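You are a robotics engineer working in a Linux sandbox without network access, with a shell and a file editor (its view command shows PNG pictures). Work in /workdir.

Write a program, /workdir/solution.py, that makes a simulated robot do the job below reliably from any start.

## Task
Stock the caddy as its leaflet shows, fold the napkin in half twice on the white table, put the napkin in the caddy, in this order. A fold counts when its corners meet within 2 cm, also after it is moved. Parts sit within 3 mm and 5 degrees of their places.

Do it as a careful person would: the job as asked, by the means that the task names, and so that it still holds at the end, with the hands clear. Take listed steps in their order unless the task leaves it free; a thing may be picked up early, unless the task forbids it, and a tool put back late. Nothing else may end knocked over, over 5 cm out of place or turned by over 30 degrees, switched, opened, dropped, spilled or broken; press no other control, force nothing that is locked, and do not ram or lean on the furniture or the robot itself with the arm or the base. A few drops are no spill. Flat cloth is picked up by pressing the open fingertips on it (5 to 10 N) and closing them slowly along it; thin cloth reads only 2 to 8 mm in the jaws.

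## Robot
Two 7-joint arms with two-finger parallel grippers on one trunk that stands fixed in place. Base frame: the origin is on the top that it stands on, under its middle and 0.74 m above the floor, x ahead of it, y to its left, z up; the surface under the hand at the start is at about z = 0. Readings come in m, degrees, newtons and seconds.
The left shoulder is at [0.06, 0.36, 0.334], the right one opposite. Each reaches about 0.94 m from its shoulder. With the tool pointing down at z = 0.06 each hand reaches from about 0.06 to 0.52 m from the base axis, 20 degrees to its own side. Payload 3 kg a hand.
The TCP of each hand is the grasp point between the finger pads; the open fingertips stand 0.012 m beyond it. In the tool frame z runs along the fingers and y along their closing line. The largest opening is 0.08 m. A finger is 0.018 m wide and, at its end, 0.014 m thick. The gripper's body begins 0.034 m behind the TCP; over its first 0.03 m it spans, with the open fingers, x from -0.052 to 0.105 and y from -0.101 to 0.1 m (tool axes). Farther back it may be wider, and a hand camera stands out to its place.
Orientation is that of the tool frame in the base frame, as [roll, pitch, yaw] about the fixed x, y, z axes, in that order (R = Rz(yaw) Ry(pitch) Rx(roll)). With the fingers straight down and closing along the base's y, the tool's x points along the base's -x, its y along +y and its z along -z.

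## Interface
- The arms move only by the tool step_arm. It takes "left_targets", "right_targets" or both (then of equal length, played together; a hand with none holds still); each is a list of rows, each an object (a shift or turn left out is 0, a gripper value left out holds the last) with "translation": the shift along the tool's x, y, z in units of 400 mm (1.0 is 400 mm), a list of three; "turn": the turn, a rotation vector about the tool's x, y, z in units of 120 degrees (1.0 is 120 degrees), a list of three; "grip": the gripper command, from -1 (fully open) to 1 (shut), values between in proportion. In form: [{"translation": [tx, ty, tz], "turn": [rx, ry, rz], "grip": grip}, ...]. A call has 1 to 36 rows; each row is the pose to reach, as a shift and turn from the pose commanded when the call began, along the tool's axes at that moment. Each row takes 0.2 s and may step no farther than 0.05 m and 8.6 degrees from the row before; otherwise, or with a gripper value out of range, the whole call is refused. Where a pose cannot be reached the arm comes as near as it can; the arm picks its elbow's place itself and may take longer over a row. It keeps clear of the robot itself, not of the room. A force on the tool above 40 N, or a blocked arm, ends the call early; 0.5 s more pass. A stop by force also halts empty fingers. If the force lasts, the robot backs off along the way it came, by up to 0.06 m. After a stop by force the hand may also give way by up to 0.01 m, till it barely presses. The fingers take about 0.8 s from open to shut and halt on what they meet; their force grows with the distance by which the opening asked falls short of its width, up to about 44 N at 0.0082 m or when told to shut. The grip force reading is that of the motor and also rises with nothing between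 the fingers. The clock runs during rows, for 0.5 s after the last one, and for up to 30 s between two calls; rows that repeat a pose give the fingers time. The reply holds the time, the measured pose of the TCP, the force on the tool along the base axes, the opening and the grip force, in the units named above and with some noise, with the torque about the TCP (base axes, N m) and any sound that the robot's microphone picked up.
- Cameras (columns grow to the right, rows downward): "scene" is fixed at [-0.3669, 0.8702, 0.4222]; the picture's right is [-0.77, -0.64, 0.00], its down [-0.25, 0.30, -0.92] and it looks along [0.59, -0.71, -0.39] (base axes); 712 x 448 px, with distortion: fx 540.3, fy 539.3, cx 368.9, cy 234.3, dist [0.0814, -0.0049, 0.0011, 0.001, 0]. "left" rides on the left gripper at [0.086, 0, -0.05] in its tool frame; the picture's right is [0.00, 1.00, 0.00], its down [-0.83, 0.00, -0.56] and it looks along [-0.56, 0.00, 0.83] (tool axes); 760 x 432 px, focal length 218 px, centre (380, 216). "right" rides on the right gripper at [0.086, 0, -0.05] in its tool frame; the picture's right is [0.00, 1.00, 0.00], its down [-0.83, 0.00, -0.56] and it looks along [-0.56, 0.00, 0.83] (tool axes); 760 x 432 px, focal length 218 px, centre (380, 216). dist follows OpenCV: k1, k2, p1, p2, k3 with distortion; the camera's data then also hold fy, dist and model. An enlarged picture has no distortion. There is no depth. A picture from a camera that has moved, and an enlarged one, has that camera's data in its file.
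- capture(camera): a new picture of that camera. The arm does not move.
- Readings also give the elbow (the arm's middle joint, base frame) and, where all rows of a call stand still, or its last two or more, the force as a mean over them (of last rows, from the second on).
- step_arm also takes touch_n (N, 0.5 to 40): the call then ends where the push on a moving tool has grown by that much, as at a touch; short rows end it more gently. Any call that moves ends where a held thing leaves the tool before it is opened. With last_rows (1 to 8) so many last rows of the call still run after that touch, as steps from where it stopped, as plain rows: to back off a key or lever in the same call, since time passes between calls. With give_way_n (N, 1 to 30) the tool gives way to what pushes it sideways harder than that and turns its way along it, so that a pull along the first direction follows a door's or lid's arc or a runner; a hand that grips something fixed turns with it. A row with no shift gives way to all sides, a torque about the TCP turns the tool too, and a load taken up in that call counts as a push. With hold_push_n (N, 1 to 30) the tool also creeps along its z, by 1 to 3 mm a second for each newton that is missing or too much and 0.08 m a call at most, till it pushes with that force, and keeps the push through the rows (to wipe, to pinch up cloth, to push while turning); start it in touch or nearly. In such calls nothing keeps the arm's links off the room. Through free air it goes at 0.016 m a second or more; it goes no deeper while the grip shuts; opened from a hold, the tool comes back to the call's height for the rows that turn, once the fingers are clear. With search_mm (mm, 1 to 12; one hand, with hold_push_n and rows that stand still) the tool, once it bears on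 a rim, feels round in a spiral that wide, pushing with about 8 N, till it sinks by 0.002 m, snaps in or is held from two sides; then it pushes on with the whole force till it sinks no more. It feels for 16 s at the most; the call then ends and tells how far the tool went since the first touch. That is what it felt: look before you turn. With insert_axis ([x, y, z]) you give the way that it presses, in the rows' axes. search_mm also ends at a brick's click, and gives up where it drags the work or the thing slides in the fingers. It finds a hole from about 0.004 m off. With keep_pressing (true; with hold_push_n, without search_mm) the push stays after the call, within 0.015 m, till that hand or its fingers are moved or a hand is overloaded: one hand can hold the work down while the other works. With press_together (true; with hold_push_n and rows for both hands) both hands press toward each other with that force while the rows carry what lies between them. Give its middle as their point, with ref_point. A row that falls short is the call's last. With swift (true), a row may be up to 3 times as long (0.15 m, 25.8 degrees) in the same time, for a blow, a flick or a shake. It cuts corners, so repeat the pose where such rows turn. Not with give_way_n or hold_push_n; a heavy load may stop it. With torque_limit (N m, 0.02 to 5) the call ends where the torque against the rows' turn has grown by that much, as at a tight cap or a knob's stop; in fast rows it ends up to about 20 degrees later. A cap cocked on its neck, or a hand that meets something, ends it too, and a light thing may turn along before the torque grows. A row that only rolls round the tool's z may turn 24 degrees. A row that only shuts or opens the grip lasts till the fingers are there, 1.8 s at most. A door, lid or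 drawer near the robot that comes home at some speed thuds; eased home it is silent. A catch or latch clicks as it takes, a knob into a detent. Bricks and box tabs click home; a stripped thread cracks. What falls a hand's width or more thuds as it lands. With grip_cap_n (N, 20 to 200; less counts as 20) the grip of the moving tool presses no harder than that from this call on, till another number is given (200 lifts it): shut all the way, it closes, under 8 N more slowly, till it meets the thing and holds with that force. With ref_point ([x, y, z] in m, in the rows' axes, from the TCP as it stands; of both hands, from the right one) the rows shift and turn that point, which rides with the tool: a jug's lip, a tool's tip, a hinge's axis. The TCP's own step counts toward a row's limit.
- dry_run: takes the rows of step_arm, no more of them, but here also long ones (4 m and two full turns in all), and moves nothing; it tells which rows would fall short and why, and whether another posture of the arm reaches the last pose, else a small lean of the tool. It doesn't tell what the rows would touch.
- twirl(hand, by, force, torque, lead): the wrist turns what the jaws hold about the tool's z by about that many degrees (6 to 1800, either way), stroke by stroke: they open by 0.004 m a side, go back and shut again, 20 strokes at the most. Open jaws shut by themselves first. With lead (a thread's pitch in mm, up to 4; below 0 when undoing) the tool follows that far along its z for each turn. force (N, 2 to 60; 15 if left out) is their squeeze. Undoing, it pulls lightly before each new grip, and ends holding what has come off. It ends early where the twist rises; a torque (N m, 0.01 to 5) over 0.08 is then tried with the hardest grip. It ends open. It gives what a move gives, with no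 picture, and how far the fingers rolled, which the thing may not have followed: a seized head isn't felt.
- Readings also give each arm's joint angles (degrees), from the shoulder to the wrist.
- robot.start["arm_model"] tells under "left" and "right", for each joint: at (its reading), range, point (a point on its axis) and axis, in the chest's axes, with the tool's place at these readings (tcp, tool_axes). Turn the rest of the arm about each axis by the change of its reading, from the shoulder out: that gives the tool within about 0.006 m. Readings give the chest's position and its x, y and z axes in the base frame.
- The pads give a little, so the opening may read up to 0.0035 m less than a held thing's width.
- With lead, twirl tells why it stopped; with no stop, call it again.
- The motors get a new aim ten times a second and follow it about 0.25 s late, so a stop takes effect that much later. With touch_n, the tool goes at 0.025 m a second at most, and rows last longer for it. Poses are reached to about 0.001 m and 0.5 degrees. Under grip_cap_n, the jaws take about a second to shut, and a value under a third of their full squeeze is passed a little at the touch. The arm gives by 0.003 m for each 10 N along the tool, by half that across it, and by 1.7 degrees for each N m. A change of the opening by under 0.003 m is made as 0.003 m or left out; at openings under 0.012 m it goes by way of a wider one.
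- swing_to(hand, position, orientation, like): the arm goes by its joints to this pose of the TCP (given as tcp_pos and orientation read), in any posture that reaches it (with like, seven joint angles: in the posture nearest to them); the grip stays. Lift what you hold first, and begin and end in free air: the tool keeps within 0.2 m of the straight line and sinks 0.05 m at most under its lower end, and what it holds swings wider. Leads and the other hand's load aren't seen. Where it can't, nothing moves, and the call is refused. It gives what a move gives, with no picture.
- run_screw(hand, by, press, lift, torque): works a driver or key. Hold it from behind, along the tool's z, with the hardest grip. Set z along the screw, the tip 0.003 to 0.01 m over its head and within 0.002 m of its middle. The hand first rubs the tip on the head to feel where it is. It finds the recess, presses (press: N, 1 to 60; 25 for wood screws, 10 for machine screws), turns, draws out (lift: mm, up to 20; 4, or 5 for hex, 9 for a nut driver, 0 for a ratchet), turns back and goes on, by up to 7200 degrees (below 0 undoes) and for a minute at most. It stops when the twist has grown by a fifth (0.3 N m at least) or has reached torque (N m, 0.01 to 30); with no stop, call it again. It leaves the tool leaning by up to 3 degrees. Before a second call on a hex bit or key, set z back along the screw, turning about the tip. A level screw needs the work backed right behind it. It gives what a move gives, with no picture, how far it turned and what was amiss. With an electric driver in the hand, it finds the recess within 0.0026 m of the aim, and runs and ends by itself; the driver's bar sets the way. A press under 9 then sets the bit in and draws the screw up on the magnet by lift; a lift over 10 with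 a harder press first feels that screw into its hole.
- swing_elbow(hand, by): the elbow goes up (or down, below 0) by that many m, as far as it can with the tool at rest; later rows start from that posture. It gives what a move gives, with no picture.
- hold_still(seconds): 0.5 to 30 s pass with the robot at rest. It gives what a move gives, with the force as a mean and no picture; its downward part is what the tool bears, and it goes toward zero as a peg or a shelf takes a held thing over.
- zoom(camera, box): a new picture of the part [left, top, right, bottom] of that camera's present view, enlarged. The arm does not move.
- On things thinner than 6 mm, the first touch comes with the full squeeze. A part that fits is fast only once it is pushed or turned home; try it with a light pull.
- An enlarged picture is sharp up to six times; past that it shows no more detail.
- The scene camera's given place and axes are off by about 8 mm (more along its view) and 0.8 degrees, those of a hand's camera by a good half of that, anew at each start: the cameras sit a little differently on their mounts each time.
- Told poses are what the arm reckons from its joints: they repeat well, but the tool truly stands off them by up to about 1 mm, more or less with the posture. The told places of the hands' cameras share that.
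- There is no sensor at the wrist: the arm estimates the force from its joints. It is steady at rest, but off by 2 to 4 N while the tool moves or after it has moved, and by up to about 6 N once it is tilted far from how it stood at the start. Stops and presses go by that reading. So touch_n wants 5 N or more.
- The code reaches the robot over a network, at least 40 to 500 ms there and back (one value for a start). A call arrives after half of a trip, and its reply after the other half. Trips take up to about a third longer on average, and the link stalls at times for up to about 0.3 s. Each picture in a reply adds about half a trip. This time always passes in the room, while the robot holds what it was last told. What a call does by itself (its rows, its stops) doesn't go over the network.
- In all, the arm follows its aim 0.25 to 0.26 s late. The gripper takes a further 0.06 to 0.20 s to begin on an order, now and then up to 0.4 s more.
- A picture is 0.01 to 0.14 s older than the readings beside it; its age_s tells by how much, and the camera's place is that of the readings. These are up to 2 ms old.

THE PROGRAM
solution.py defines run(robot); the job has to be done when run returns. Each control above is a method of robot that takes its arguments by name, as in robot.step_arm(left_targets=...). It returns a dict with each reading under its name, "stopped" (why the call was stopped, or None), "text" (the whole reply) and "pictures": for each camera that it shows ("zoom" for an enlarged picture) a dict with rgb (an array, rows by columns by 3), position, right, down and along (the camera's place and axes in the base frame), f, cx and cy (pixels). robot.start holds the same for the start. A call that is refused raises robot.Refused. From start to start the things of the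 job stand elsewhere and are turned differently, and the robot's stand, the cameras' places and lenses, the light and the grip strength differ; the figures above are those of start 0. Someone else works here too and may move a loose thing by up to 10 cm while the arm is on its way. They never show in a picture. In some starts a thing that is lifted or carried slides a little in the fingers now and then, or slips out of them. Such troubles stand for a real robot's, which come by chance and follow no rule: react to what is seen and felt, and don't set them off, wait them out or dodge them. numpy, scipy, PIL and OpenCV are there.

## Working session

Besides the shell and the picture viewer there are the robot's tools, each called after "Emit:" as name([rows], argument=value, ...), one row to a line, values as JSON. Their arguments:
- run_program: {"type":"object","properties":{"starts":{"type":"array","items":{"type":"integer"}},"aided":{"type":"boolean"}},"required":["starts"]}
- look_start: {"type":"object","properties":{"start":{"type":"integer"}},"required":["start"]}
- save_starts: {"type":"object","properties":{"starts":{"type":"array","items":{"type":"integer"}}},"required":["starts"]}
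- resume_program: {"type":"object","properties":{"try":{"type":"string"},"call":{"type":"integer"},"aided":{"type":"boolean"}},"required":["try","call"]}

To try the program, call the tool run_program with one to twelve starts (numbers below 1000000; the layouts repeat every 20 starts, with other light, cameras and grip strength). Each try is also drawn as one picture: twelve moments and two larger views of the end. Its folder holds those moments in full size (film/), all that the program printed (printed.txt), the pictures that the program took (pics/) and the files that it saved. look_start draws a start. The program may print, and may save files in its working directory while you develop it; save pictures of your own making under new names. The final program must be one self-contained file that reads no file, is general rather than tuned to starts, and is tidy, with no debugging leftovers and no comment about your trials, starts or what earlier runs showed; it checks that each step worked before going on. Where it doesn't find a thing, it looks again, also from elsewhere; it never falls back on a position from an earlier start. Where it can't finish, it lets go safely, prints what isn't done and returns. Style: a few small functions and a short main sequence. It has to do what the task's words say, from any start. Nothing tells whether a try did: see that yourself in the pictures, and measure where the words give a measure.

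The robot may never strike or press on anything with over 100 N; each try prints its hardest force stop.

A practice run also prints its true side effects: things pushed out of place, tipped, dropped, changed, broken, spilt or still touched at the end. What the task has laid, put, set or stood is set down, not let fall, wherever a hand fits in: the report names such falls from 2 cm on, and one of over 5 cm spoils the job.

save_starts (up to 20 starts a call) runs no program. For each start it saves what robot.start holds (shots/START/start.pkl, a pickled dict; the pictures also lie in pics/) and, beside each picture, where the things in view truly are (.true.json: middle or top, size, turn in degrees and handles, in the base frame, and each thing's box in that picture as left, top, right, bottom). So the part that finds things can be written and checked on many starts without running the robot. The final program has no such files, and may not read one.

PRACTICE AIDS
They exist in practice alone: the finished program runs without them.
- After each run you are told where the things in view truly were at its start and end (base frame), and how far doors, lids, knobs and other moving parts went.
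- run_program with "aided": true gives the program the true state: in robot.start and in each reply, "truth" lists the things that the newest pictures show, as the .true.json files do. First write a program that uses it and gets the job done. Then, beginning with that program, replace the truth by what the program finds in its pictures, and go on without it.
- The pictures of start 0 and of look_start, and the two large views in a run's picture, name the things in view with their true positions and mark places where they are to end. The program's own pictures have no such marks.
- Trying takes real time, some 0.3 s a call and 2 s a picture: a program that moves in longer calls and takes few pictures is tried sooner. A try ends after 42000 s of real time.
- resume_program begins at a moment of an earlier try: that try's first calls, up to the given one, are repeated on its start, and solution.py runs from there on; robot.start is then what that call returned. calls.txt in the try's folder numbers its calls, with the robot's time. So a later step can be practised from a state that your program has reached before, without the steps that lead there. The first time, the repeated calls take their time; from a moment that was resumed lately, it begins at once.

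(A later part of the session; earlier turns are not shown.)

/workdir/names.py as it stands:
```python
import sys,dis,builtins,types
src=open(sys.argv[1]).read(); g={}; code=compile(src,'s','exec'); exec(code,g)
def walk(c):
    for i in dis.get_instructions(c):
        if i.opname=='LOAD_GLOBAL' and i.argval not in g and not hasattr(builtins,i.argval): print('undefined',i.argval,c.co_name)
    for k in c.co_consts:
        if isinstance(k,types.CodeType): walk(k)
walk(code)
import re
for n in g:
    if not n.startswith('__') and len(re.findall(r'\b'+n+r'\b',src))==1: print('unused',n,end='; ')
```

```bash
cd /workdir && ls && wc -l src/* && cat final.sh build.sh
```

```text
__pycache__
an.py
build.sh
chk.py
cones.py
cs.sh
dry.py
e.py
ev.sh
exp
final.sh
fv.py
jl.py
k1.py
k2.py
k3.py
k4.py
kin.py
leaf.py
lg.py
lg2.py
mont.py
names.py
nb.py
off.py
oh.py
oor.py
p.sh
pics
pr.sh
ps.py
pv.py
raw.py
rs.sh
runs
sh.sh
shots
show.py
slips.py
solution.py
sq.py
src
src_bak_ctx11
src_bak_ctx14
src_bak_ctx15
src_bak_ctx16
src_bak_ctx17
src_bak_ctx18
src_bak_ctx19
src_bak_ctx21
st.py
start0
strain.py
sub.py
t1.py
t16.py
t17.py
t18.py
t19.py
t2.py
t20.py
t21.py
t22.py
t23.py
t24.py
t25.py
t26.py
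t27.py
t3.py
tools_truth.py
u1.py
u10.py
u2.py
u3.py
u4.py
u5.py
u6.py
u7.py
u8.py
u9.py
v1.py
v2.py
var.sh
view
viz.py
  236 src/10_motion.py
   79 src/20_sight.py
   53 src/30_parts.py
  110 src/35_partsight.py
  230 src/40_stock.py
   80 src/50_clothsight.py
  499 src/60_cloth.py
   66 src/90_main.py
 1353 total
#!/bin/bash
cat src/[0-9]*.py | grep -v '#DEBUG' > solution.py && python3 -m py_compile solution.py && python3 names.py solution.py; wc -l solution.py; awk 'length>120' solution.py; date
#!/bin/bash
cat src/[0-9]*.py exp/dev.py "$@" > solution.py && python3 -m py_compile solution.py && date
```

```bash
cd /workdir && cat src/10_motion.py src/20_sight.py
```

```text
"""Stocks the table caddy as its leaflet shows, folds the napkin in half twice and lays it in the caddy."""
from collections import namedtuple
from contextlib import suppress
from functools import cached_property
from itertools import product

import cv2
import numpy as np
from scipy import ndimage
from scipy.optimize import least_squares
from scipy.spatial.distance import cdist
from scipy.spatial.transform import Rotation

SIDE = {"left": 1, "right": -1}
UP = np.array([0.0, 0.0, 1.0])
WIDEST = 0.08
FLIP = Rotation.from_euler("y", 180, degrees=True)


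class Trouble(Exception):
    """A step did not work."""


def at(spot, z):
    return np.array([spot[0], spot[1], z], float)


def towards(degrees):
    angle = np.radians(degrees)
    return np.stack([np.cos(angle), np.sin(angle)], -1)


def heading(vector):
    return np.degrees(np.arctan2(vector[1], vector[0]))


def length(vector):
    return np.linalg.norm(vector, axis=-1)


def wrapped(degrees, middle=0.0, period=360.0):
    return (degrees - middle + period / 2) % period - period / 2 + middle


# ---------------------------------------------------------------- arms

class Pose(namedtuple("Pose", "x y z yaw tilt lean", defaults=(0.0, 0.0))):
    """Fingers down. Yaw 0 has the camera on the robot's side, tilt raises the camera, lean tips the hand sideways."""

    @classmethod
    def of(cls, place, turn):
        return cls(*place, *(turn * FLIP).as_euler("xyz", degrees=True)[::-1])

    @property
    def place(self):
        return np.array(self[:3])

    @property
    def spot(self):
        return np.array(self[:2])

    @property
    def turn(self):
        return Rotation.from_euler("xyz", [self.lean, self.tilt, self.yaw], degrees=True) * FLIP

    def height(self, z):
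        return self._replace(z=z)

    def shifted(self, across=(0.0, 0.0), up=0.0):
        return self._replace(x=self.x + across[0], y=self.y + across[1], z=self.z + up)

    def leaning(self, bearing, angle):
        """The same place, with the wrist tipped by that angle towards the bearing."""
        tipping = Rotation.from_rotvec(at(angle * towards(bearing + 90), 0), degrees=True)
        return Pose.of(self.place, tipping * self.turn)


class Linkage:
    """One arm's kinematics, to tell beforehand what posture a move leads to."""

    def __init__(self, hand, start):
        self.side = SIDE[hand]
        self.model = {key: np.array(value) for key, value in start["arm_model"][hand].items()}
        self.chest = np.array(start["chest position"]), np.array(start["chest axes"]).T
        self.shoulder = (self.chest[0] + self.chest[1] @ self.model["point"][0])[:2]

    def forward(self, joints):
        model, (shift, turn), axes, points = self.model, self.chest, [], []
        spins = Rotation.from_rotvec(model["axis"] * (joints - model["at"])[:, None], degrees=True).as_matrix()
        for axis, point, spin in zip(model["axis"], model["point"], spins):
            axes.append(turn @ axis)
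            points.append(turn @ point + shift)
            shift, turn = shift + turn @ (point - spin @ point), turn @ spin
        return turn @ model["tcp"] + shift, turn @ model["tool_axes"].T, np.array(axes), np.array(points)

    def solve(self, joints, pose, rounds=3):
        joints, place, turn = np.array(joints, float), pose.place, pose.turn.as_matrix()
        for _ in range(rounds):
            tcp, tool, axes, points = self.forward(joints)
            miss = np.r_[place - tcp, Rotation.from_matrix(turn @ tool.T).as_rotvec()]
            slope = np.vstack([np.cross(axes, tcp - points).T, axes.T])
            step = np.degrees(slope.T @ np.linalg.solve(slope @ slope.T + 1e-5 * np.eye(6), miss))
            joints += step / max(1.0, np.abs(step).max() / 20)
        return joints

    def middle_yaw(self, spot):
        return heading(spot - self.shoulder) + self.side * self.model["range"][6].mean()

    def unwound(self, pose):
        """The same pose with its yaw counted the way round that the wrist can turn."""
        return pose._replace(yaw=wrapped(pose.yaw, self.middle_yaw(pose.spot)))

    def easy_posture(self, pose):
        """Joint angles for a pose with the elbow straight up."""
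        pose, bearing = self.unwound(pose), heading(pose.spot - self.shoulder)
        joints = np.array([-self.side * bearing, 10, 0, 120, 0, 50, self.side * (pose.yaw - bearing)])
        for _ in range(4):
            joints[0], joints[2] = joints[0] + joints[2] / 2, joints[2] / 2
            joints = self.solve(joints, pose, 5)
        return joints

    def follows(self, joints, poses, spare=-6.0):
        """Whether the arm gets through the poses with its joints off their ends and its elbow tucked in."""
        low, high = self.model["range"].T
        for pose in poses:
            joints = self.solve(joints, pose)
            tcp, _, _, points = self.forward(joints)
            if (length(tcp - pose.place) > 0.003 or min(*(joints - low), *(high - joints)) < spare
                    or self.side * (points[3][1] - self.shoulder[1]) > 0.17):
                return False
        return True


def between(routes, speed=0.2, ease=1):
    """Cuts routes of equally many poses, one for each hand, into rows. Changes of pace take ease rows."""
    routes = np.array(routes, float).swapaxes(0, 1)
    rows = [routes[0]] * (ease - 1)
    for first, last in zip(routes, routes[1:]):
        step = last - first
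        turn = np.hypot(np.abs(step[:, 3]) + np.abs(step[:, 5]), step[:, 4])
        count = int(max(length(step[:, :3]).max() / (0.2 * speed), turn.max() / 7.5)) + 1
        rows += [first + step * (row + 1) / count for row in range(count)]
    rows += [routes[-1]] * (ease - 1)
    rows = [np.mean(rows[row:row + ease], 0) for row in range(len(rows) - ease + 1)]
    return [[Pose(*pose) for pose in track] for track in np.swapaxes(rows, 0, 1)]


class Arms:
    """The robot's controls in base coordinates, with its newest readings."""

    def __init__(self, robot):
        self.robot = robot
        self.now = dict(robot.start)
        self.links = {hand: Linkage(hand, robot.start) for hand in SIDE}
        self.mount = np.zeros(6)
        self.failed_spots = []

    def call(self, name, **arguments):
        try:
            reply = getattr(self.robot, name)(**arguments)
        except self.robot.Refused as refusal:
            raise Trouble(f"{name} was refused: {refusal}") from None
        self.now.update(reply)
        return reply

    def pose(self, hand):
        turn = Rotation.from_euler("xyz", self.now[hand + "_orientation"], degrees=True)
        return self.links[hand].unwound(Pose.of(self.now[hand + "_tcp_pos"], turn))

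    def gap(self, hand):
        return self.now[hand + "_finger_gap"]

    def rows(self, hand, poses, gaps):
        here = self.pose(hand)
        back = here.turn.inv()
        rows = [{"translation": (back.apply(pose.place - here.place) / 0.4).tolist(),
                 "turn": ((back * pose.turn).as_rotvec(degrees=True) / 120).tolist()} for pose in poses]
        for row, gap in zip(rows, gaps):
            row["grip"] = float(np.clip(1 - 2 * gap / WIDEST, -1, 1))
        return rows

    def prepare(self, hand, track):
        """Makes sure that the arm can follow the track, if need be by raising an elbow that has drifted aside."""
        if not self.links[hand].follows(self.now[hand + "_joint angles"], track):
            self.call("swing_elbow", hand=hand, by=0.1)
            print('   elbow',hand,np.round(self.now[hand + "_joint angles"]).astype(int).tolist()) #DEBUG
            if not self.links[hand].follows(self.now[hand + "_joint angles"], track):
                raise Trouble(f"the {hand} arm cannot make a move safely")

    def travel(self, routes, speed=0.2, ease=1, gap=None, **options):
        """Takes the hands together through their poses on straight lines."""
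        if not routes:
            return None
        lines = [[self.pose(hand), *map(self.links[hand].unwound, route)] for hand, route in routes.items()]
        tracks = dict(zip(routes, between(lines, speed, ease)))
        for hand, track in tracks.items():
            self.prepare(hand, track)
        for first in range(0, len(track), 36):
            reply = self.call("step_arm", **options, **{
                hand + "_targets": self.rows(hand, track[first:first + 36], [] if gap is None else [gap])
                for hand, track in tracks.items()})
            if "out of reach" in reply["text"] or reply["stopped"] and "touch_n" not in options:
                raise Trouble(f"a move ended early: {reply['stopped'] or 'out of reach'}")
            if reply["stopped"]:
                break
        return reply

    def move(self, hand, *route, **options):
        return self.travel({hand: route}, **options)

    def settle(self, hand, *route, **options):
        """A move that takes out what the arm falls short by at its end."""
        if len(route) > 1 or length(self.pose(hand).place - route[0].place) > 0.002:
            self.move(hand, *route, **options)
        for _ in range(2):
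            if length(self.pose(hand).spot - route[-1].spot) > 0.0004:
                self.move(hand, route[-1])

    def swing(self, hand, pose):
        """Goes through free air by the joints, which also brings the elbow back up, or else on a straight line."""
        try:
            self.call("swing_to", hand=hand, position=pose.place.tolist(),
                      orientation=pose.turn.as_euler("xyz", degrees=True).tolist(),
                      like=self.links[hand].easy_posture(pose).tolist())
        except Trouble:
            self.move(hand, pose)
        if length(self.pose(hand).place - pose.place) > 0.01:
            raise Trouble(f"the {hand} arm did not get where it was sent")

    def grip(self, hands, gaps, shifts=0.0, rises=0.0, leans=0.0, **options):
        """Works the jaws, a row for each gap, with a small move of the hand to go with each."""
        moves = np.zeros((len(gaps), 6))
        moves[:, :2], moves[:, 2], moves[:, 5] = shifts, rises, leans
        return self.call("step_arm", **options, **{
            hand + "_targets": self.rows(hand, [Pose(*pose) for pose in self.pose(hand) + moves], gaps)
            for hand in hands})


# ---------------------------------------------------------------- sight

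EYE = np.array([0.086, 0.0, -0.05])
EYE_AXES = np.array([[0.0, 1.0, 0.0], [-0.827, 0.0, -0.562], [-0.562, 0.0, 0.827]])
FOCAL, FRAME = 218, np.array([760, 432])


class View:
    """A hand camera's picture. The mount is the camera's shift and turn from its told pose, in its own axes."""

    def __init__(self, picture, mount):
        self.rgb = np.asarray(picture["rgb"], np.float32)
        self.white = np.median(self.rgb[self.rgb[..., 2] >= np.percentile(self.rgb[..., 2], 85)], 0)
        self.told = np.array(picture["position"]), np.array([picture[key] for key in ("right", "down", "along")])
        self.focal, self.centre = picture["f"], np.array([picture["cx"], picture["cy"]])
        self.remount(mount)

    def remount(self, mount):
        place, axes = self.told
        self.place = place + mount[:3] @ axes
        self.axes = Rotation.from_rotvec(mount[3:]).as_matrix() @ axes

    def pixels(self, points):
        seen = (points - self.place) @ self.axes.T
        return seen[..., :2] / np.maximum(seen[..., 2:], 1e-3) * self.focal + self.centre

    def spots(self, pixels, z):
        """Where the rays through these pixels meet a level plane."""
        rays = (pixels - self.centre) / self.focal @ self.axes[:2] + self.axes[2]
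        return self.place[:2] + rays[..., :2] * ((z - self.place[2]) / rays[..., 2])[..., None]


class Chart:
    """A level plane of a view redrawn from straight above, rows along x and columns along y."""

    def __init__(self, view, middle, reach, z, step=0.001):
        self.origin, self.step = np.asarray(middle) - reach, step
        count = int(2 * reach / step) + 1
        self.grid = self.origin + step * np.dstack(np.indices((count, count)))
        pixels = view.pixels(np.dstack([self.grid, np.full((count, count), z)]))
        self.rgb = cv2.remap(view.rgb, pixels.astype(np.float32), None, cv2.INTER_LINEAR)
        self.logs = np.log((cv2.GaussianBlur(self.rgb, (0, 0), 1) + 6) / (view.white + 6))

    @property
    def shades(self):
        """Red over green, green over blue and brightness, as logarithms that are zero for white."""
        return np.dstack([-np.diff(self.logs), self.logs[..., 1]])

    def outline(self, mask):
        contours, _ = cv2.findContours(mask.astype(np.uint8), cv2.RETR_EXTERNAL, cv2.CHAIN_APPROX_NONE)
        return self.origin + self.step * max(contours, key=cv2.contourArea)[:, 0, ::-1]

    def read(self, layer, spots):
        cells = np.clip(np.round((spots - self.origin) / self.step).astype(int), 0, len(layer) - 1)
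        return layer[cells[..., 0], cells[..., 1]]


def disc(radius):
    return cv2.getStructuringElement(cv2.MORPH_ELLIPSE, (2 * radius + 1,) * 2)


def opened(mask, radius):
    return cv2.morphologyEx(mask.astype(np.uint8), cv2.MORPH_OPEN, disc(radius))


def closed(mask, radius):
    return cv2.morphologyEx(mask.astype(np.uint8), cv2.MORPH_CLOSE, disc(radius))


def look(arms, middle, reach, z):
    """The right hand's picture of a level disc, enlarged as far as that allows."""
    pose = arms.pose("right")
    rim = np.array([at(middle + reach * way, z) for way in towards(np.arange(0, 360, 15))])
    seen = (pose.turn.inv().apply(rim - pose.place) - EYE) @ EYE_AXES.T
    pixels = np.clip(seen[:, :2] / np.maximum(seen[:, 2:], 0.01) * FOCAL + FRAME / 2, 0, FRAME).round()
    reply = arms.call("zoom", camera="right", box=[int(edge) for edge in (*pixels.min(0), *pixels.max(0))])
    return View(reply["pictures"]["zoom"], arms.mount)
```

```bash
cd /workdir && cat src/30_parts.py src/35_partsight.py src/40_stock.py
```

```text
# ---------------------------------------------------------------- the caddy and its parts

CADDY_SIZE, CADDY_TOP = np.array([0.304, 0.24]), 0.022
TRAY_SIZE, TRAY_MIDDLE, TRAY_FLOOR = np.array([0.228, 0.228]), np.array([-0.029, 0.0]), 0.006
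HOLES = np.array([(0.12, 0.0864), (0.12, 0.0288), (0.12, -0.0288), (0.12, -0.0864)])

# A mark is what a thing is known by: level circles at a height above its foot, and the shade at their centre.
Mark = namedtuple("Mark", "height radii shade")
HOLE_MARKS = [Mark(0.016, (radius, radius + 0.0016), None) for radius in (0.0182, 0.0182, 0.0202, 0.0232)]
WHITE, GREY, BLACK = (0, 0, -0.4), (0.22, 0.5, -1.6), (0.15, 0.15, -2.2)
RED, AMBER, YELLOW = (1.08, 0.7, -1.8), (0.61, 1.45, -1.8), (0.29, 1.6, -0.9)

# In the leaflet's order. The seat is the height of the foot once the part is in its place.
Part = namedtuple("Part", "name radius height grip_height grip_width hole seat mark")
PARTS = [
    Part("salt shaker", 0.0175, 0.068, 0.046, 0.035, 0, TRAY_FLOOR, Mark(0.068, (0.0115, 0.0132), WHITE)),
    Part("pepper shaker", 0.0175, 0.068, 0.046, 0.035, 1, TRAY_FLOOR, Mark(0.068, (0.0115, 0.0132), GREY)),
    Part("sauce bottle", 0.0195, 0.115, 0.106, 0.017, 2, TRAY_FLOOR, Mark(0.115, (0.007, 0.0085), RED)),
    Part("honey pot", 0.0225, 0.05, 0.048, 0.045, 3, TRAY_FLOOR, Mark(0.05, (0.0185, 0.0227), AMBER)),
    Part("honey pot lid", 0.0225, 0.029, 0.028, 0.016, 3, 0.05, Mark(0.01, (0.0227,), YELLOW)),
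    Part("salt cap", 0.017, 0.015, 0.016, 0.034, 0, 0.064, Mark(0.0135, (0.017,), WHITE)),
    Part("pepper cap", 0.017, 0.015, 0.016, 0.034, 1, 0.064, Mark(0.0135, (0.017,), WHITE)),
    Part("sauce cap", 0.012, 0.018, 0.016, 0.024, 2, 0.106, Mark(0.018, (0.0115,), BLACK)),
]
CAPS = PARTS[-3:]


class Caddy(namedtuple("Caddy", "x y angle")):
    """Its own first axis points from the tray to the row of holes."""

    @property
    def axes(self):
        return towards(np.array([self.angle, self.angle + 90]))

    @property
    def corners(self):
        return self.spot(np.array([(1, 1), (1, -1), (-1, -1), (-1, 1)]) * CADDY_SIZE / 2)

    def spot(self, own=(0.0, 0.0)):
        return self[:2] + np.asarray(own) @ self.axes

    def beyond(self, spots, size=CADDY_SIZE, middle=(0.0, 0.0)):
        return (np.abs((spots - self.spot(middle)) @ self.axes.T) - size / 2).max(-1)

    def seat(self, part):
        return at(self.spot(HOLES[part.hole]), part.seat)

    def uppermost(self, hole, placed):
        """The mark and the foot of whatever shows on top at a hole."""
        stack = [(part.mark, self.seat(part)) for part in placed if part.hole == hole]
        return stack[-1] if stack else (HOLE_MARKS[hole], at(self.spot(HOLES[hole]), TRAY_FLOOR))


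def ring_scores(chart, radii):
    """For each cell, how much of the circles round it shows as an edge; 1 is all of them."""
    slopes = np.gradient(chart.logs, axis=0) + 1j * np.gradient(chart.logs, axis=1)
    edges = (slopes ** 2).sum(-1)
    edges /= cv2.dilate(np.abs(edges), disc(2)) + 4e-4
    reach = int(max(radii) / chart.step) + 3
    around = np.arange(-reach, reach + 1)[:, None] + 1j * np.arange(-reach, reach + 1)
    weights = sum(np.exp(-(np.abs(around) - radius / chart.step) ** 2 / 0.8) for radius in radii)
    kernel = weights / weights.sum() * np.exp(2j * np.angle(around))
    return cv2.filter2D(edges.real, -1, kernel.real) + cv2.filter2D(edges.imag, -1, kernel.imag)


def pinpoint(view, mark, foot, reach):
    """The exact foot of a thing that stands within reach of the given one, and how clearly it shows."""
    chart = Chart(view, foot[:2], reach + max(mark.radii) + 0.003, foot[2] + mark.height, 0.0004)
    scores = ring_scores(chart, mark.radii) * (length(chart.grid - foot[:2]) < reach)
    peak = chart.grid[np.unravel_index(scores.argmax(), scores.shape)]
    weights = np.maximum(scores - 0.8 * scores.max(), 1e-9) * (length(chart.grid - peak) < 0.001)
    return at(np.average(chart.grid.reshape(-1, 2), 0, weights.ravel()), foot[2]), scores.max()


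def search(views, mark, foot, reach, taken):
    """The rough foot of a thing that at least two views agree on, away from the spots already taken."""
    layers = []
    for view in views:
        chart = Chart(view, foot[:2], reach + 0.03, foot[2] + mark.height)
        likeness = np.exp(-length((cv2.blur(chart.shades, (7, 7)) - mark.shade) / (0.3, 0.6, 1.2)) ** 2)
        layers.append(cv2.dilate(ring_scores(chart, mark.radii) * likeness, disc(8)))
    scores = cv2.blur(np.sort(layers, 0)[-3:-1].mean(0), (7, 7)) * (length(chart.grid - foot[:2]) < reach)
    for other in taken:
        scores[length(chart.grid - other[:2]) < 0.026] = 0
    print('     search %.2f'%scores.max(),end='') #DEBUG
    best = chart.grid[np.unravel_index(scores.argmax(), scores.shape)]
    print('/%.2f'%scores[length(chart.grid-best)>0.026].max(),end='') #DEBUG
    return at(best, foot[2]) if scores.max() > 0.11 else None


def rough_caddy(view):
    """The wooden rectangle of the right size, turned so that its holes lie on the side away from the robot."""
    chart = Chart(view, view.place[:2], 0.45, CADDY_TOP, 0.0015)
    wood = closed(opened((chart.shades[..., :2] > (0.15, 0.3)).all(-1), 2), 3)
    patches, count = ndimage.label(opened(ndimage.binary_fill_holes(wood), 18))
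    for patch in range(1, count + 1):
        middle, size, angle = cv2.minAreaRect(np.float32(chart.outline(patches == patch)))
        if np.abs(sorted(size, reverse=True) - CADDY_SIZE).max() < 0.03:
            holes = cv2.dilate(ring_scores(chart, (0.0185, 0.0205, 0.0235)), disc(8))
            ways = [Caddy(*middle, wrapped(angle + 90 * (size[0] < size[1]) + turn)) for turn in (0, 180)]
            return max(ways, key=lambda caddy: chart.read(holes, caddy.spot(HOLES)).sum())
    return None


def align(views, marks, feet, mount):
    """Finds how the camera sits on its mount and where the things stand, so that all views agree."""
    heights = feet[:, 2] + [mark.height for mark in marks]
    for reach in (0.015, 0.004):
        found = [[pinpoint(view, mark, foot, reach) for mark, foot in zip(marks, feet)] for view in views]
        pixels = [view.pixels(np.c_[[foot[:2] for foot, _ in row], heights]) for view, row in zip(views, found)]
        weights = np.clip(np.array([[score for _, score in row] for row in found]) / 0.2 - 1, 0.01, 1)[..., None]

        def misses(guess):
            spots = guess[6:].reshape(-1, 2)
            for view in views:
                view.remount(guess[:6])
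            seen = np.array([view.spots(row, heights) for view, row in zip(views, pixels)])
            row_length = length(spots[0] - spots[3]) - length(HOLES[0] - HOLES[3])
            return np.r_[(weights * (seen - spots)).ravel(), row_length, 0.05 * guess[:6]]

        guess = least_squares(misses, np.r_[mount, feet[:, :2].ravel()], loss="soft_l1", f_scale=0.0003).x
        misses(guess)
        mount, feet = guess[:6], np.c_[guess[6:].reshape(-1, 2), feet[:, 2]]
    return mount, feet


def find_caddy(arms):
    for y in (-0.42, -0.2, -0.5):
        arms.move("right", Pose(0.46, y, 0.3, 0, 30))
        caddy = rough_caddy(View(arms.call("capture", camera="right")["pictures"]["right"], arms.mount))
        if caddy:
            return caddy
    raise Trouble("the caddy is not in sight")


def survey(arms, placed, loose, known=None, wide=False):
    """Turns the wrist above the caddy and gives the caddy's pose and the feet of the loose parts."""
    caddy = find_caddy(arms)
    if known and length(caddy.corners - known.corners).max() < 0.03:
        caddy = known
    spot, views = caddy.spot((0.015, 0)), []
    for height, reach, turns in ((0.21, 0.19, (120, 30, -60, -150)), (0.26, 0.3, (-110, -20, 70, 150))):
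        for turn in turns:
            arms.move("right", Pose(*spot, height, arms.links["right"].middle_yaw(spot) + turn))
            views.append(look(arms, caddy.spot(), reach, CADDY_TOP))
        if wide and len(views) == len(turns):
            continue
        marks, feet = map(list, zip(*(caddy.uppermost(hole, placed) for hole in range(4))))
        for part in loose:
            foot = search(views, part.mark, at(caddy.spot(), TRAY_FLOOR), reach + 0.03, feet)
            if foot is None and part == PARTS[len(placed)]:
                foot = search(views, part.mark, caddy.seat(part), 0.012, [])
            if foot is None:
                break
            marks.append(part.mark)
            feet.append(foot if caddy.beyond(foot[:2]) < 0 else at(foot, 0))
        else:
            arms.mount, feet = align(views, marks, np.array(feet), arms.mount)
            caddy = Caddy(*feet[:4, :2].mean(0), heading(feet[0] - feet[3]) - 90)
            return Caddy(*caddy.spot(-HOLES.mean(0)), caddy.angle), dict(zip(loose, feet[4:]))
    raise Trouble(f"the {part.name} is nowhere to be seen standing")


# ---------------------------------------------------------------- stocking

OVER_PARTS, MEETING = 0.16, Pose(0.4, -0.13, 0.22, 0, -45, 90)
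SPARE_SPOTS = np.array([(0.26, -0.3), (0.26, -0.25), (0.32, -0.3), (0.32, -0.24), (0.38, -0.27)])


class Misfit(Trouble):
    """A part does not go into its place."""


def hand_points(gap):
    """Points that fill the fingers, the gripper's body, its camera and the wrist, in the tool's axes."""
    boxes = [((-0.009, 0.009), (gap / 2, gap / 2 + 0.014), (-0.01, 0.012)),
             ((-0.01, 0.01), (gap / 2, gap / 2 + 0.03), (-0.034, -0.015)),
             ((-0.03, 0.03), (0, 0.101), (-0.1, -0.034)),
             ((-0.055, -0.03), (0, 0.016), (-0.08, -0.045)),
             ((0.075, 0.11), (0, 0.016), (-0.08, -0.045)),
             ((0.03, 0.11), (0, 0.016), (-0.1, -0.07)),
             ((-0.05, 0.05), (0, 0.05), (-0.28, -0.27))]
    half = np.array([point for box in boxes
                     for point in product(*(np.linspace(*span, int(np.ptp(span) / 0.012) + 2) for span in box))])
    return np.vstack([half, half * (1, -1, 1)])


def clearance(pose, hand, caddy, standing):
    """The hand's room from the caddy and the parts. On the outer side it has to keep close over the caddy."""
    points = pose.place + pose.turn.apply(hand)
    spots, heights = points[:, :2], points[:, 2]
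    frame = np.max([caddy.beyond(spots), -caddy.beyond(spots, TRAY_SIZE, TRAY_MIDDLE), heights - CADDY_TOP], 0)
    room = [frame.min(), spots[:, 1].min() - caddy.corners[:, 1].min() + 0.045]
    for part, foot in standing.items():
        away, over = length(spots - foot[:2]), heights - foot[2]
        if length(pose.spot - foot[:2]) > 0.01:
            room += [np.maximum(away - part.radius, over - 0.65 * part.height).min(),
                     np.maximum(away - max(part.mark.radii) - 0.002, over - part.height).min()]
    return min(room)


def socket_depth(part):
    return (CADDY_TOP if part.seat == TRAY_FLOOR else TRAY_FLOOR + PARTS[part.hole].height) - part.seat


def way_to(pick, put):
    """From above the place, and turning only once it is off the row, to where the hand looks at the part."""
    way = pick.spot - put.spot
    lookout = pick.shifted(-0.15 * bool(pick.tilt) * way).height(max(pick.z + 0.06, 0.13))
    return [put.height(OVER_PARTS), put.shifted(way / 2).height(OVER_PARTS), lookout]


def carrying_route(part, pick, put, caddy, standing):
    """From the grasp to above the place, low, but with room under a tall part to slide down in the fingers."""
    sag = 0.018 * (part.height > 0.04)
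    foot = np.c_[part.radius * towards(np.arange(0, 360, 30)), np.full(12, -part.grip_height - sag)]
    load = np.vstack([hand_points(part.grip_width), pick.turn.inv().apply(foot)])
    route = [pick.shifted(up=sag + 0.01 + 0.05 * (caddy.beyond(pick.spot) > 0))]
    for pose in between([[pick, put]], 0.08)[0]:
        level = next((z for z in np.arange(route[-1].z, 0.24, 0.01)
                      if clearance(pose.height(z - 0.008), load, caddy, standing) > 0.002), None)
        if level is None:
            return None
        route[-1:] = [route[-1].height(level), pose.height(level)]
    return route


def plan_transfer(links, part, source, caddy, standing, tried):
    """The roomiest and most upright way of holding the hand in which the arm can make the whole transfer."""
    hand = hand_points(part.grip_width + 0.014)
    options = []
    for tilt in (0, 5, 15, 25, 32, -15):
        ends = [{yaw: links.unwound(Pose(*foot, yaw, tilt).shifted(up=part.grip_height)) for yaw in range(0, 360, 5)}
                for foot in (source, caddy.seat(part))]
        rooms = [{yaw: clearance(pose, hand, caddy, standing) for yaw, pose in end.items()} for end in ends]
        for yaw, spin in product(ends[0], range(-150, 181, 30)):
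            pick, put = ends[0][yaw], ends[1][(yaw + spin) % 360]
            room = min(rooms[0][yaw], rooms[1][(yaw + spin) % 360], 0.01)
            strain = sum(abs(pose.yaw - heading(pose.spot - links.shoulder)) for pose in (pick, put))
            repeats = sum(abs(pick.yaw - other.yaw) < 40 and length(pick.spot - other.spot) < 0.005 for other in tried)
            if room > 0:
                options.append((abs(tilt) + abs(spin) + strain / 20 - 3000 * room + 50 * repeats, pick, put))
    hopeless = set()
    for _, pick, put in sorted(options):
        if pick not in hopeless:
            route = carrying_route(part, pick, put, caddy, standing)
            if route and links.follows(links.easy_posture(put.height(OVER_PARTS)),
                                       between([[*way_to(pick, put), pick, *route, put]])[0], 2.5):
                return pick, route, put
            hopeless.add(pick)
    raise Trouble(f"there is no safe way to move the {part.name}")


def sighted(arms, mark, foot):
    """How far off its expected place a thing under the hand stands."""
    view = look(arms, foot[:2], 0.045, foot[2] + mark.height)
    found, score = pinpoint(view, mark, foot, 0.005)
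    print('     sighted',np.round(1000*(found-foot)[:2],1),'%.2f/%.2f'%(score,pinpoint(view, mark, foot, 0.025)[1])) #DEBUG
    if score < max(0.17, 0.65 * pinpoint(view, mark, foot, 0.025)[1]):
        raise Trouble("something is not where it should stand")
    return (found - foot)[:2]


def holds(arms, part):
    return abs(arms.gap("right") - part.grip_width + 0.001) < 0.004


def aim(arms, part, caddy, placed, put):
    """Turns the hand over the middle of the caddy, and then gives the put, corrected by a close look at the place."""
    middle = caddy.spot((0.05, 0.02))
    arms.move("right", arms.pose("right").height(0.19), arms.pose("right")._replace(x=middle[0], y=middle[1], z=0.19))
    arms.swing("right", put._replace(x=middle[0], y=middle[1], z=0.19))
    arms.move("right", put.height(0.19), put.shifted(up=0.075 if part.seat == TRAY_FLOOR else 0.1))
    return put.shifted(sighted(arms, *caddy.uppermost(part.hole, placed)))


def take(arms, part, foot, pick, put):
    arms.move("right", *way_to(pick, put), gap=part.grip_width + 0.014)
    pick = pick.shifted(sighted(arms, part.mark, foot))
    arms.settle("right", pick.height(foot[2] + part.height + 0.022))
    if arms.move("right", pick, speed=0.025, touch_n=8)["stopped"] and arms.pose("right").z > pick.z + 0.003:
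        raise Trouble(f"the fingers met something beside the {part.name}")
    arms.settle("right", pick)
    arms.grip(["right"], [0])
    if not holds(arms, part):
        raise Trouble(f"the {part.name} is not between the fingers")


def lower_into_place(arms, part, put):
    """Lowers the part by touch. Where it meets a rim, it is lifted off and tried close by."""
    depth = socket_depth(part)
    ways = np.array([180, 60, 300, 120, 240, 0])
    for offset in [(0, 0), *(0.0013 * towards(ways)), *(0.0025 * towards(ways + 30))]:
        over = put.shifted(offset, depth + 0.01)
        arms.settle("right", arms.pose("right").height(over.z), over, speed=0.1)
        arms.move("right", put.shifted(offset, -0.005), speed=0.015, touch_n=6)
        print('     lowered',np.round(1000*np.array(offset),1),round(1000*(arms.pose('right').z-put.z),1)) #DEBUG
        if not holds(arms, part):
            raise Trouble(f"the {part.name} slipped out")
        if arms.pose("right").z < put.z + 0.55 * depth:
            return
    raise Misfit(f"the {part.name} does not go into its place")


def carry(arms, part, route):
    """A part that slides down in the fingers lets them close a little further."""
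    gap = arms.gap("right")
    arms.move("right", *route, speed=0.1)
    if arms.gap("right") < gap - 0.00035:
        raise Trouble(f"the {part.name} slid in the fingers")


def release(arms, hand, part):
    arms.grip([hand], [part.grip_width + 0.012])
    arms.move(hand, arms.pose(hand).shifted(up=0.07))


def set_down(arms, hand, part, pose):
    arms.move(hand, pose.height(arms.pose(hand).z), pose.shifted(up=0.04))
    arms.move(hand, pose.shifted(up=-0.005), speed=0.025, touch_n=8)
    release(arms, hand, part)


def turn_over(arms, cap):
    """The left hand takes the cap from the opposite side and stands it on the table, away from the napkin."""
    grasp = arms.pose("right")
    arms.move("right", grasp.height(0.22))
    napkin = see_napkin(arms)
    spot = max(SPARE_SPOTS, key=lambda spot: length(napkin.spots - spot).min())
    giving = Pose.of(MEETING.place, MEETING.turn * Rotation.from_euler("y", grasp.tilt, degrees=True))
    taking = MEETING._replace(tilt=45, lean=-90).shifted((0, 2 * cap.grip_height - cap.height))
    arms.settle("right", giving)
    arms.move("left", taking.shifted((0, 0.1)), taking.shifted((0, 0.035)), gap=cap.grip_width + 0.014)
    arms.settle("left", taking, speed=0.04)
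    arms.grip(["left"], [0])
    arms.grip(["right"], [cap.grip_width + 0.014])
    arms.move("right", giving.shifted((0, -0.08)), ASIDE["right"])
    arms.move("left", Pose(*MEETING[:3], -45), speed=0.1)
    set_down(arms, "left", cap, Pose(*spot, cap.grip_height, -45))
    arms.move("left", arms.pose("left").height(0.15), ASIDE["left"], gap=WIDEST)


def press_home(arms, cap, put):
    reply = arms.grip(["right"], [0] * 8, hold_push_n=28, insert_axis=put.turn.inv().apply(-UP).tolist())
    if "snap" not in reply["text"] and arms.pose("right").z > put.z + 0.0005:
        raise Trouble(f"the {cap.name} did not click")


def transfer(arms, part, caddy, placed, feet, tried):
    """Moves a part to its place, or else sets it down. A cap that was dropped and then misfits is upside down."""
    standing = {other: caddy.seat(other) if other in placed else feet[other] for other in PARTS if other != part}
    pick, route, put = plan_transfer(arms.links["right"], part, feet[part], caddy, standing, tried)
    tried.append(pick)
    put = aim(arms, part, caddy, placed, put)
    take(arms, part, feet[part], pick, put)
    try:
        carry(arms, part, route)
        lower_into_place(arms, part, put)
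    except Trouble as trouble:
        if isinstance(trouble, Misfit) and part in CAPS and len(tried) > 1:
            with suppress(Trouble):
                turn_over(arms, part)
        if holds(arms, part):
            arms.move("right", arms.pose("right").height(max(arms.pose("right").z, route[-1].z + 0.02)))
            set_down(arms, "right", part, pick)
        raise
    if part in CAPS:
        press_home(arms, part, put)
    release(arms, "right", part)
    sighted(arms, part.mark, at(put.spot, part.seat))


def stock_caddy(arms):
    caddy, feet = survey(arms, [], PARTS)
    for count, part in enumerate(PARTS):
        placed, loose, tried = PARTS[:count], PARTS[count:], []
        for tries_left in range(5, -1, -1):
            print(part.name,arms.now['time_s']) #DEBUG
            twin = min((other for other in loose if other.mark == part.mark),
                       key=lambda other: length(feet[other] - caddy.seat(part)))
            feet[part], feet[twin] = feet[twin], feet[part]
            try:
                transfer(arms, part, caddy, placed, feet, tried)
                break
            except Trouble:
                arms.grip(["right"], [part.grip_width + 0.012])
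                arms.move("right", arms.pose("right").height(0.2))
                if not tries_left:
                    raise
                caddy, feet = survey(arms, placed, loose, caddy, wide=tries_left % 2 == 0)
    return caddy
```

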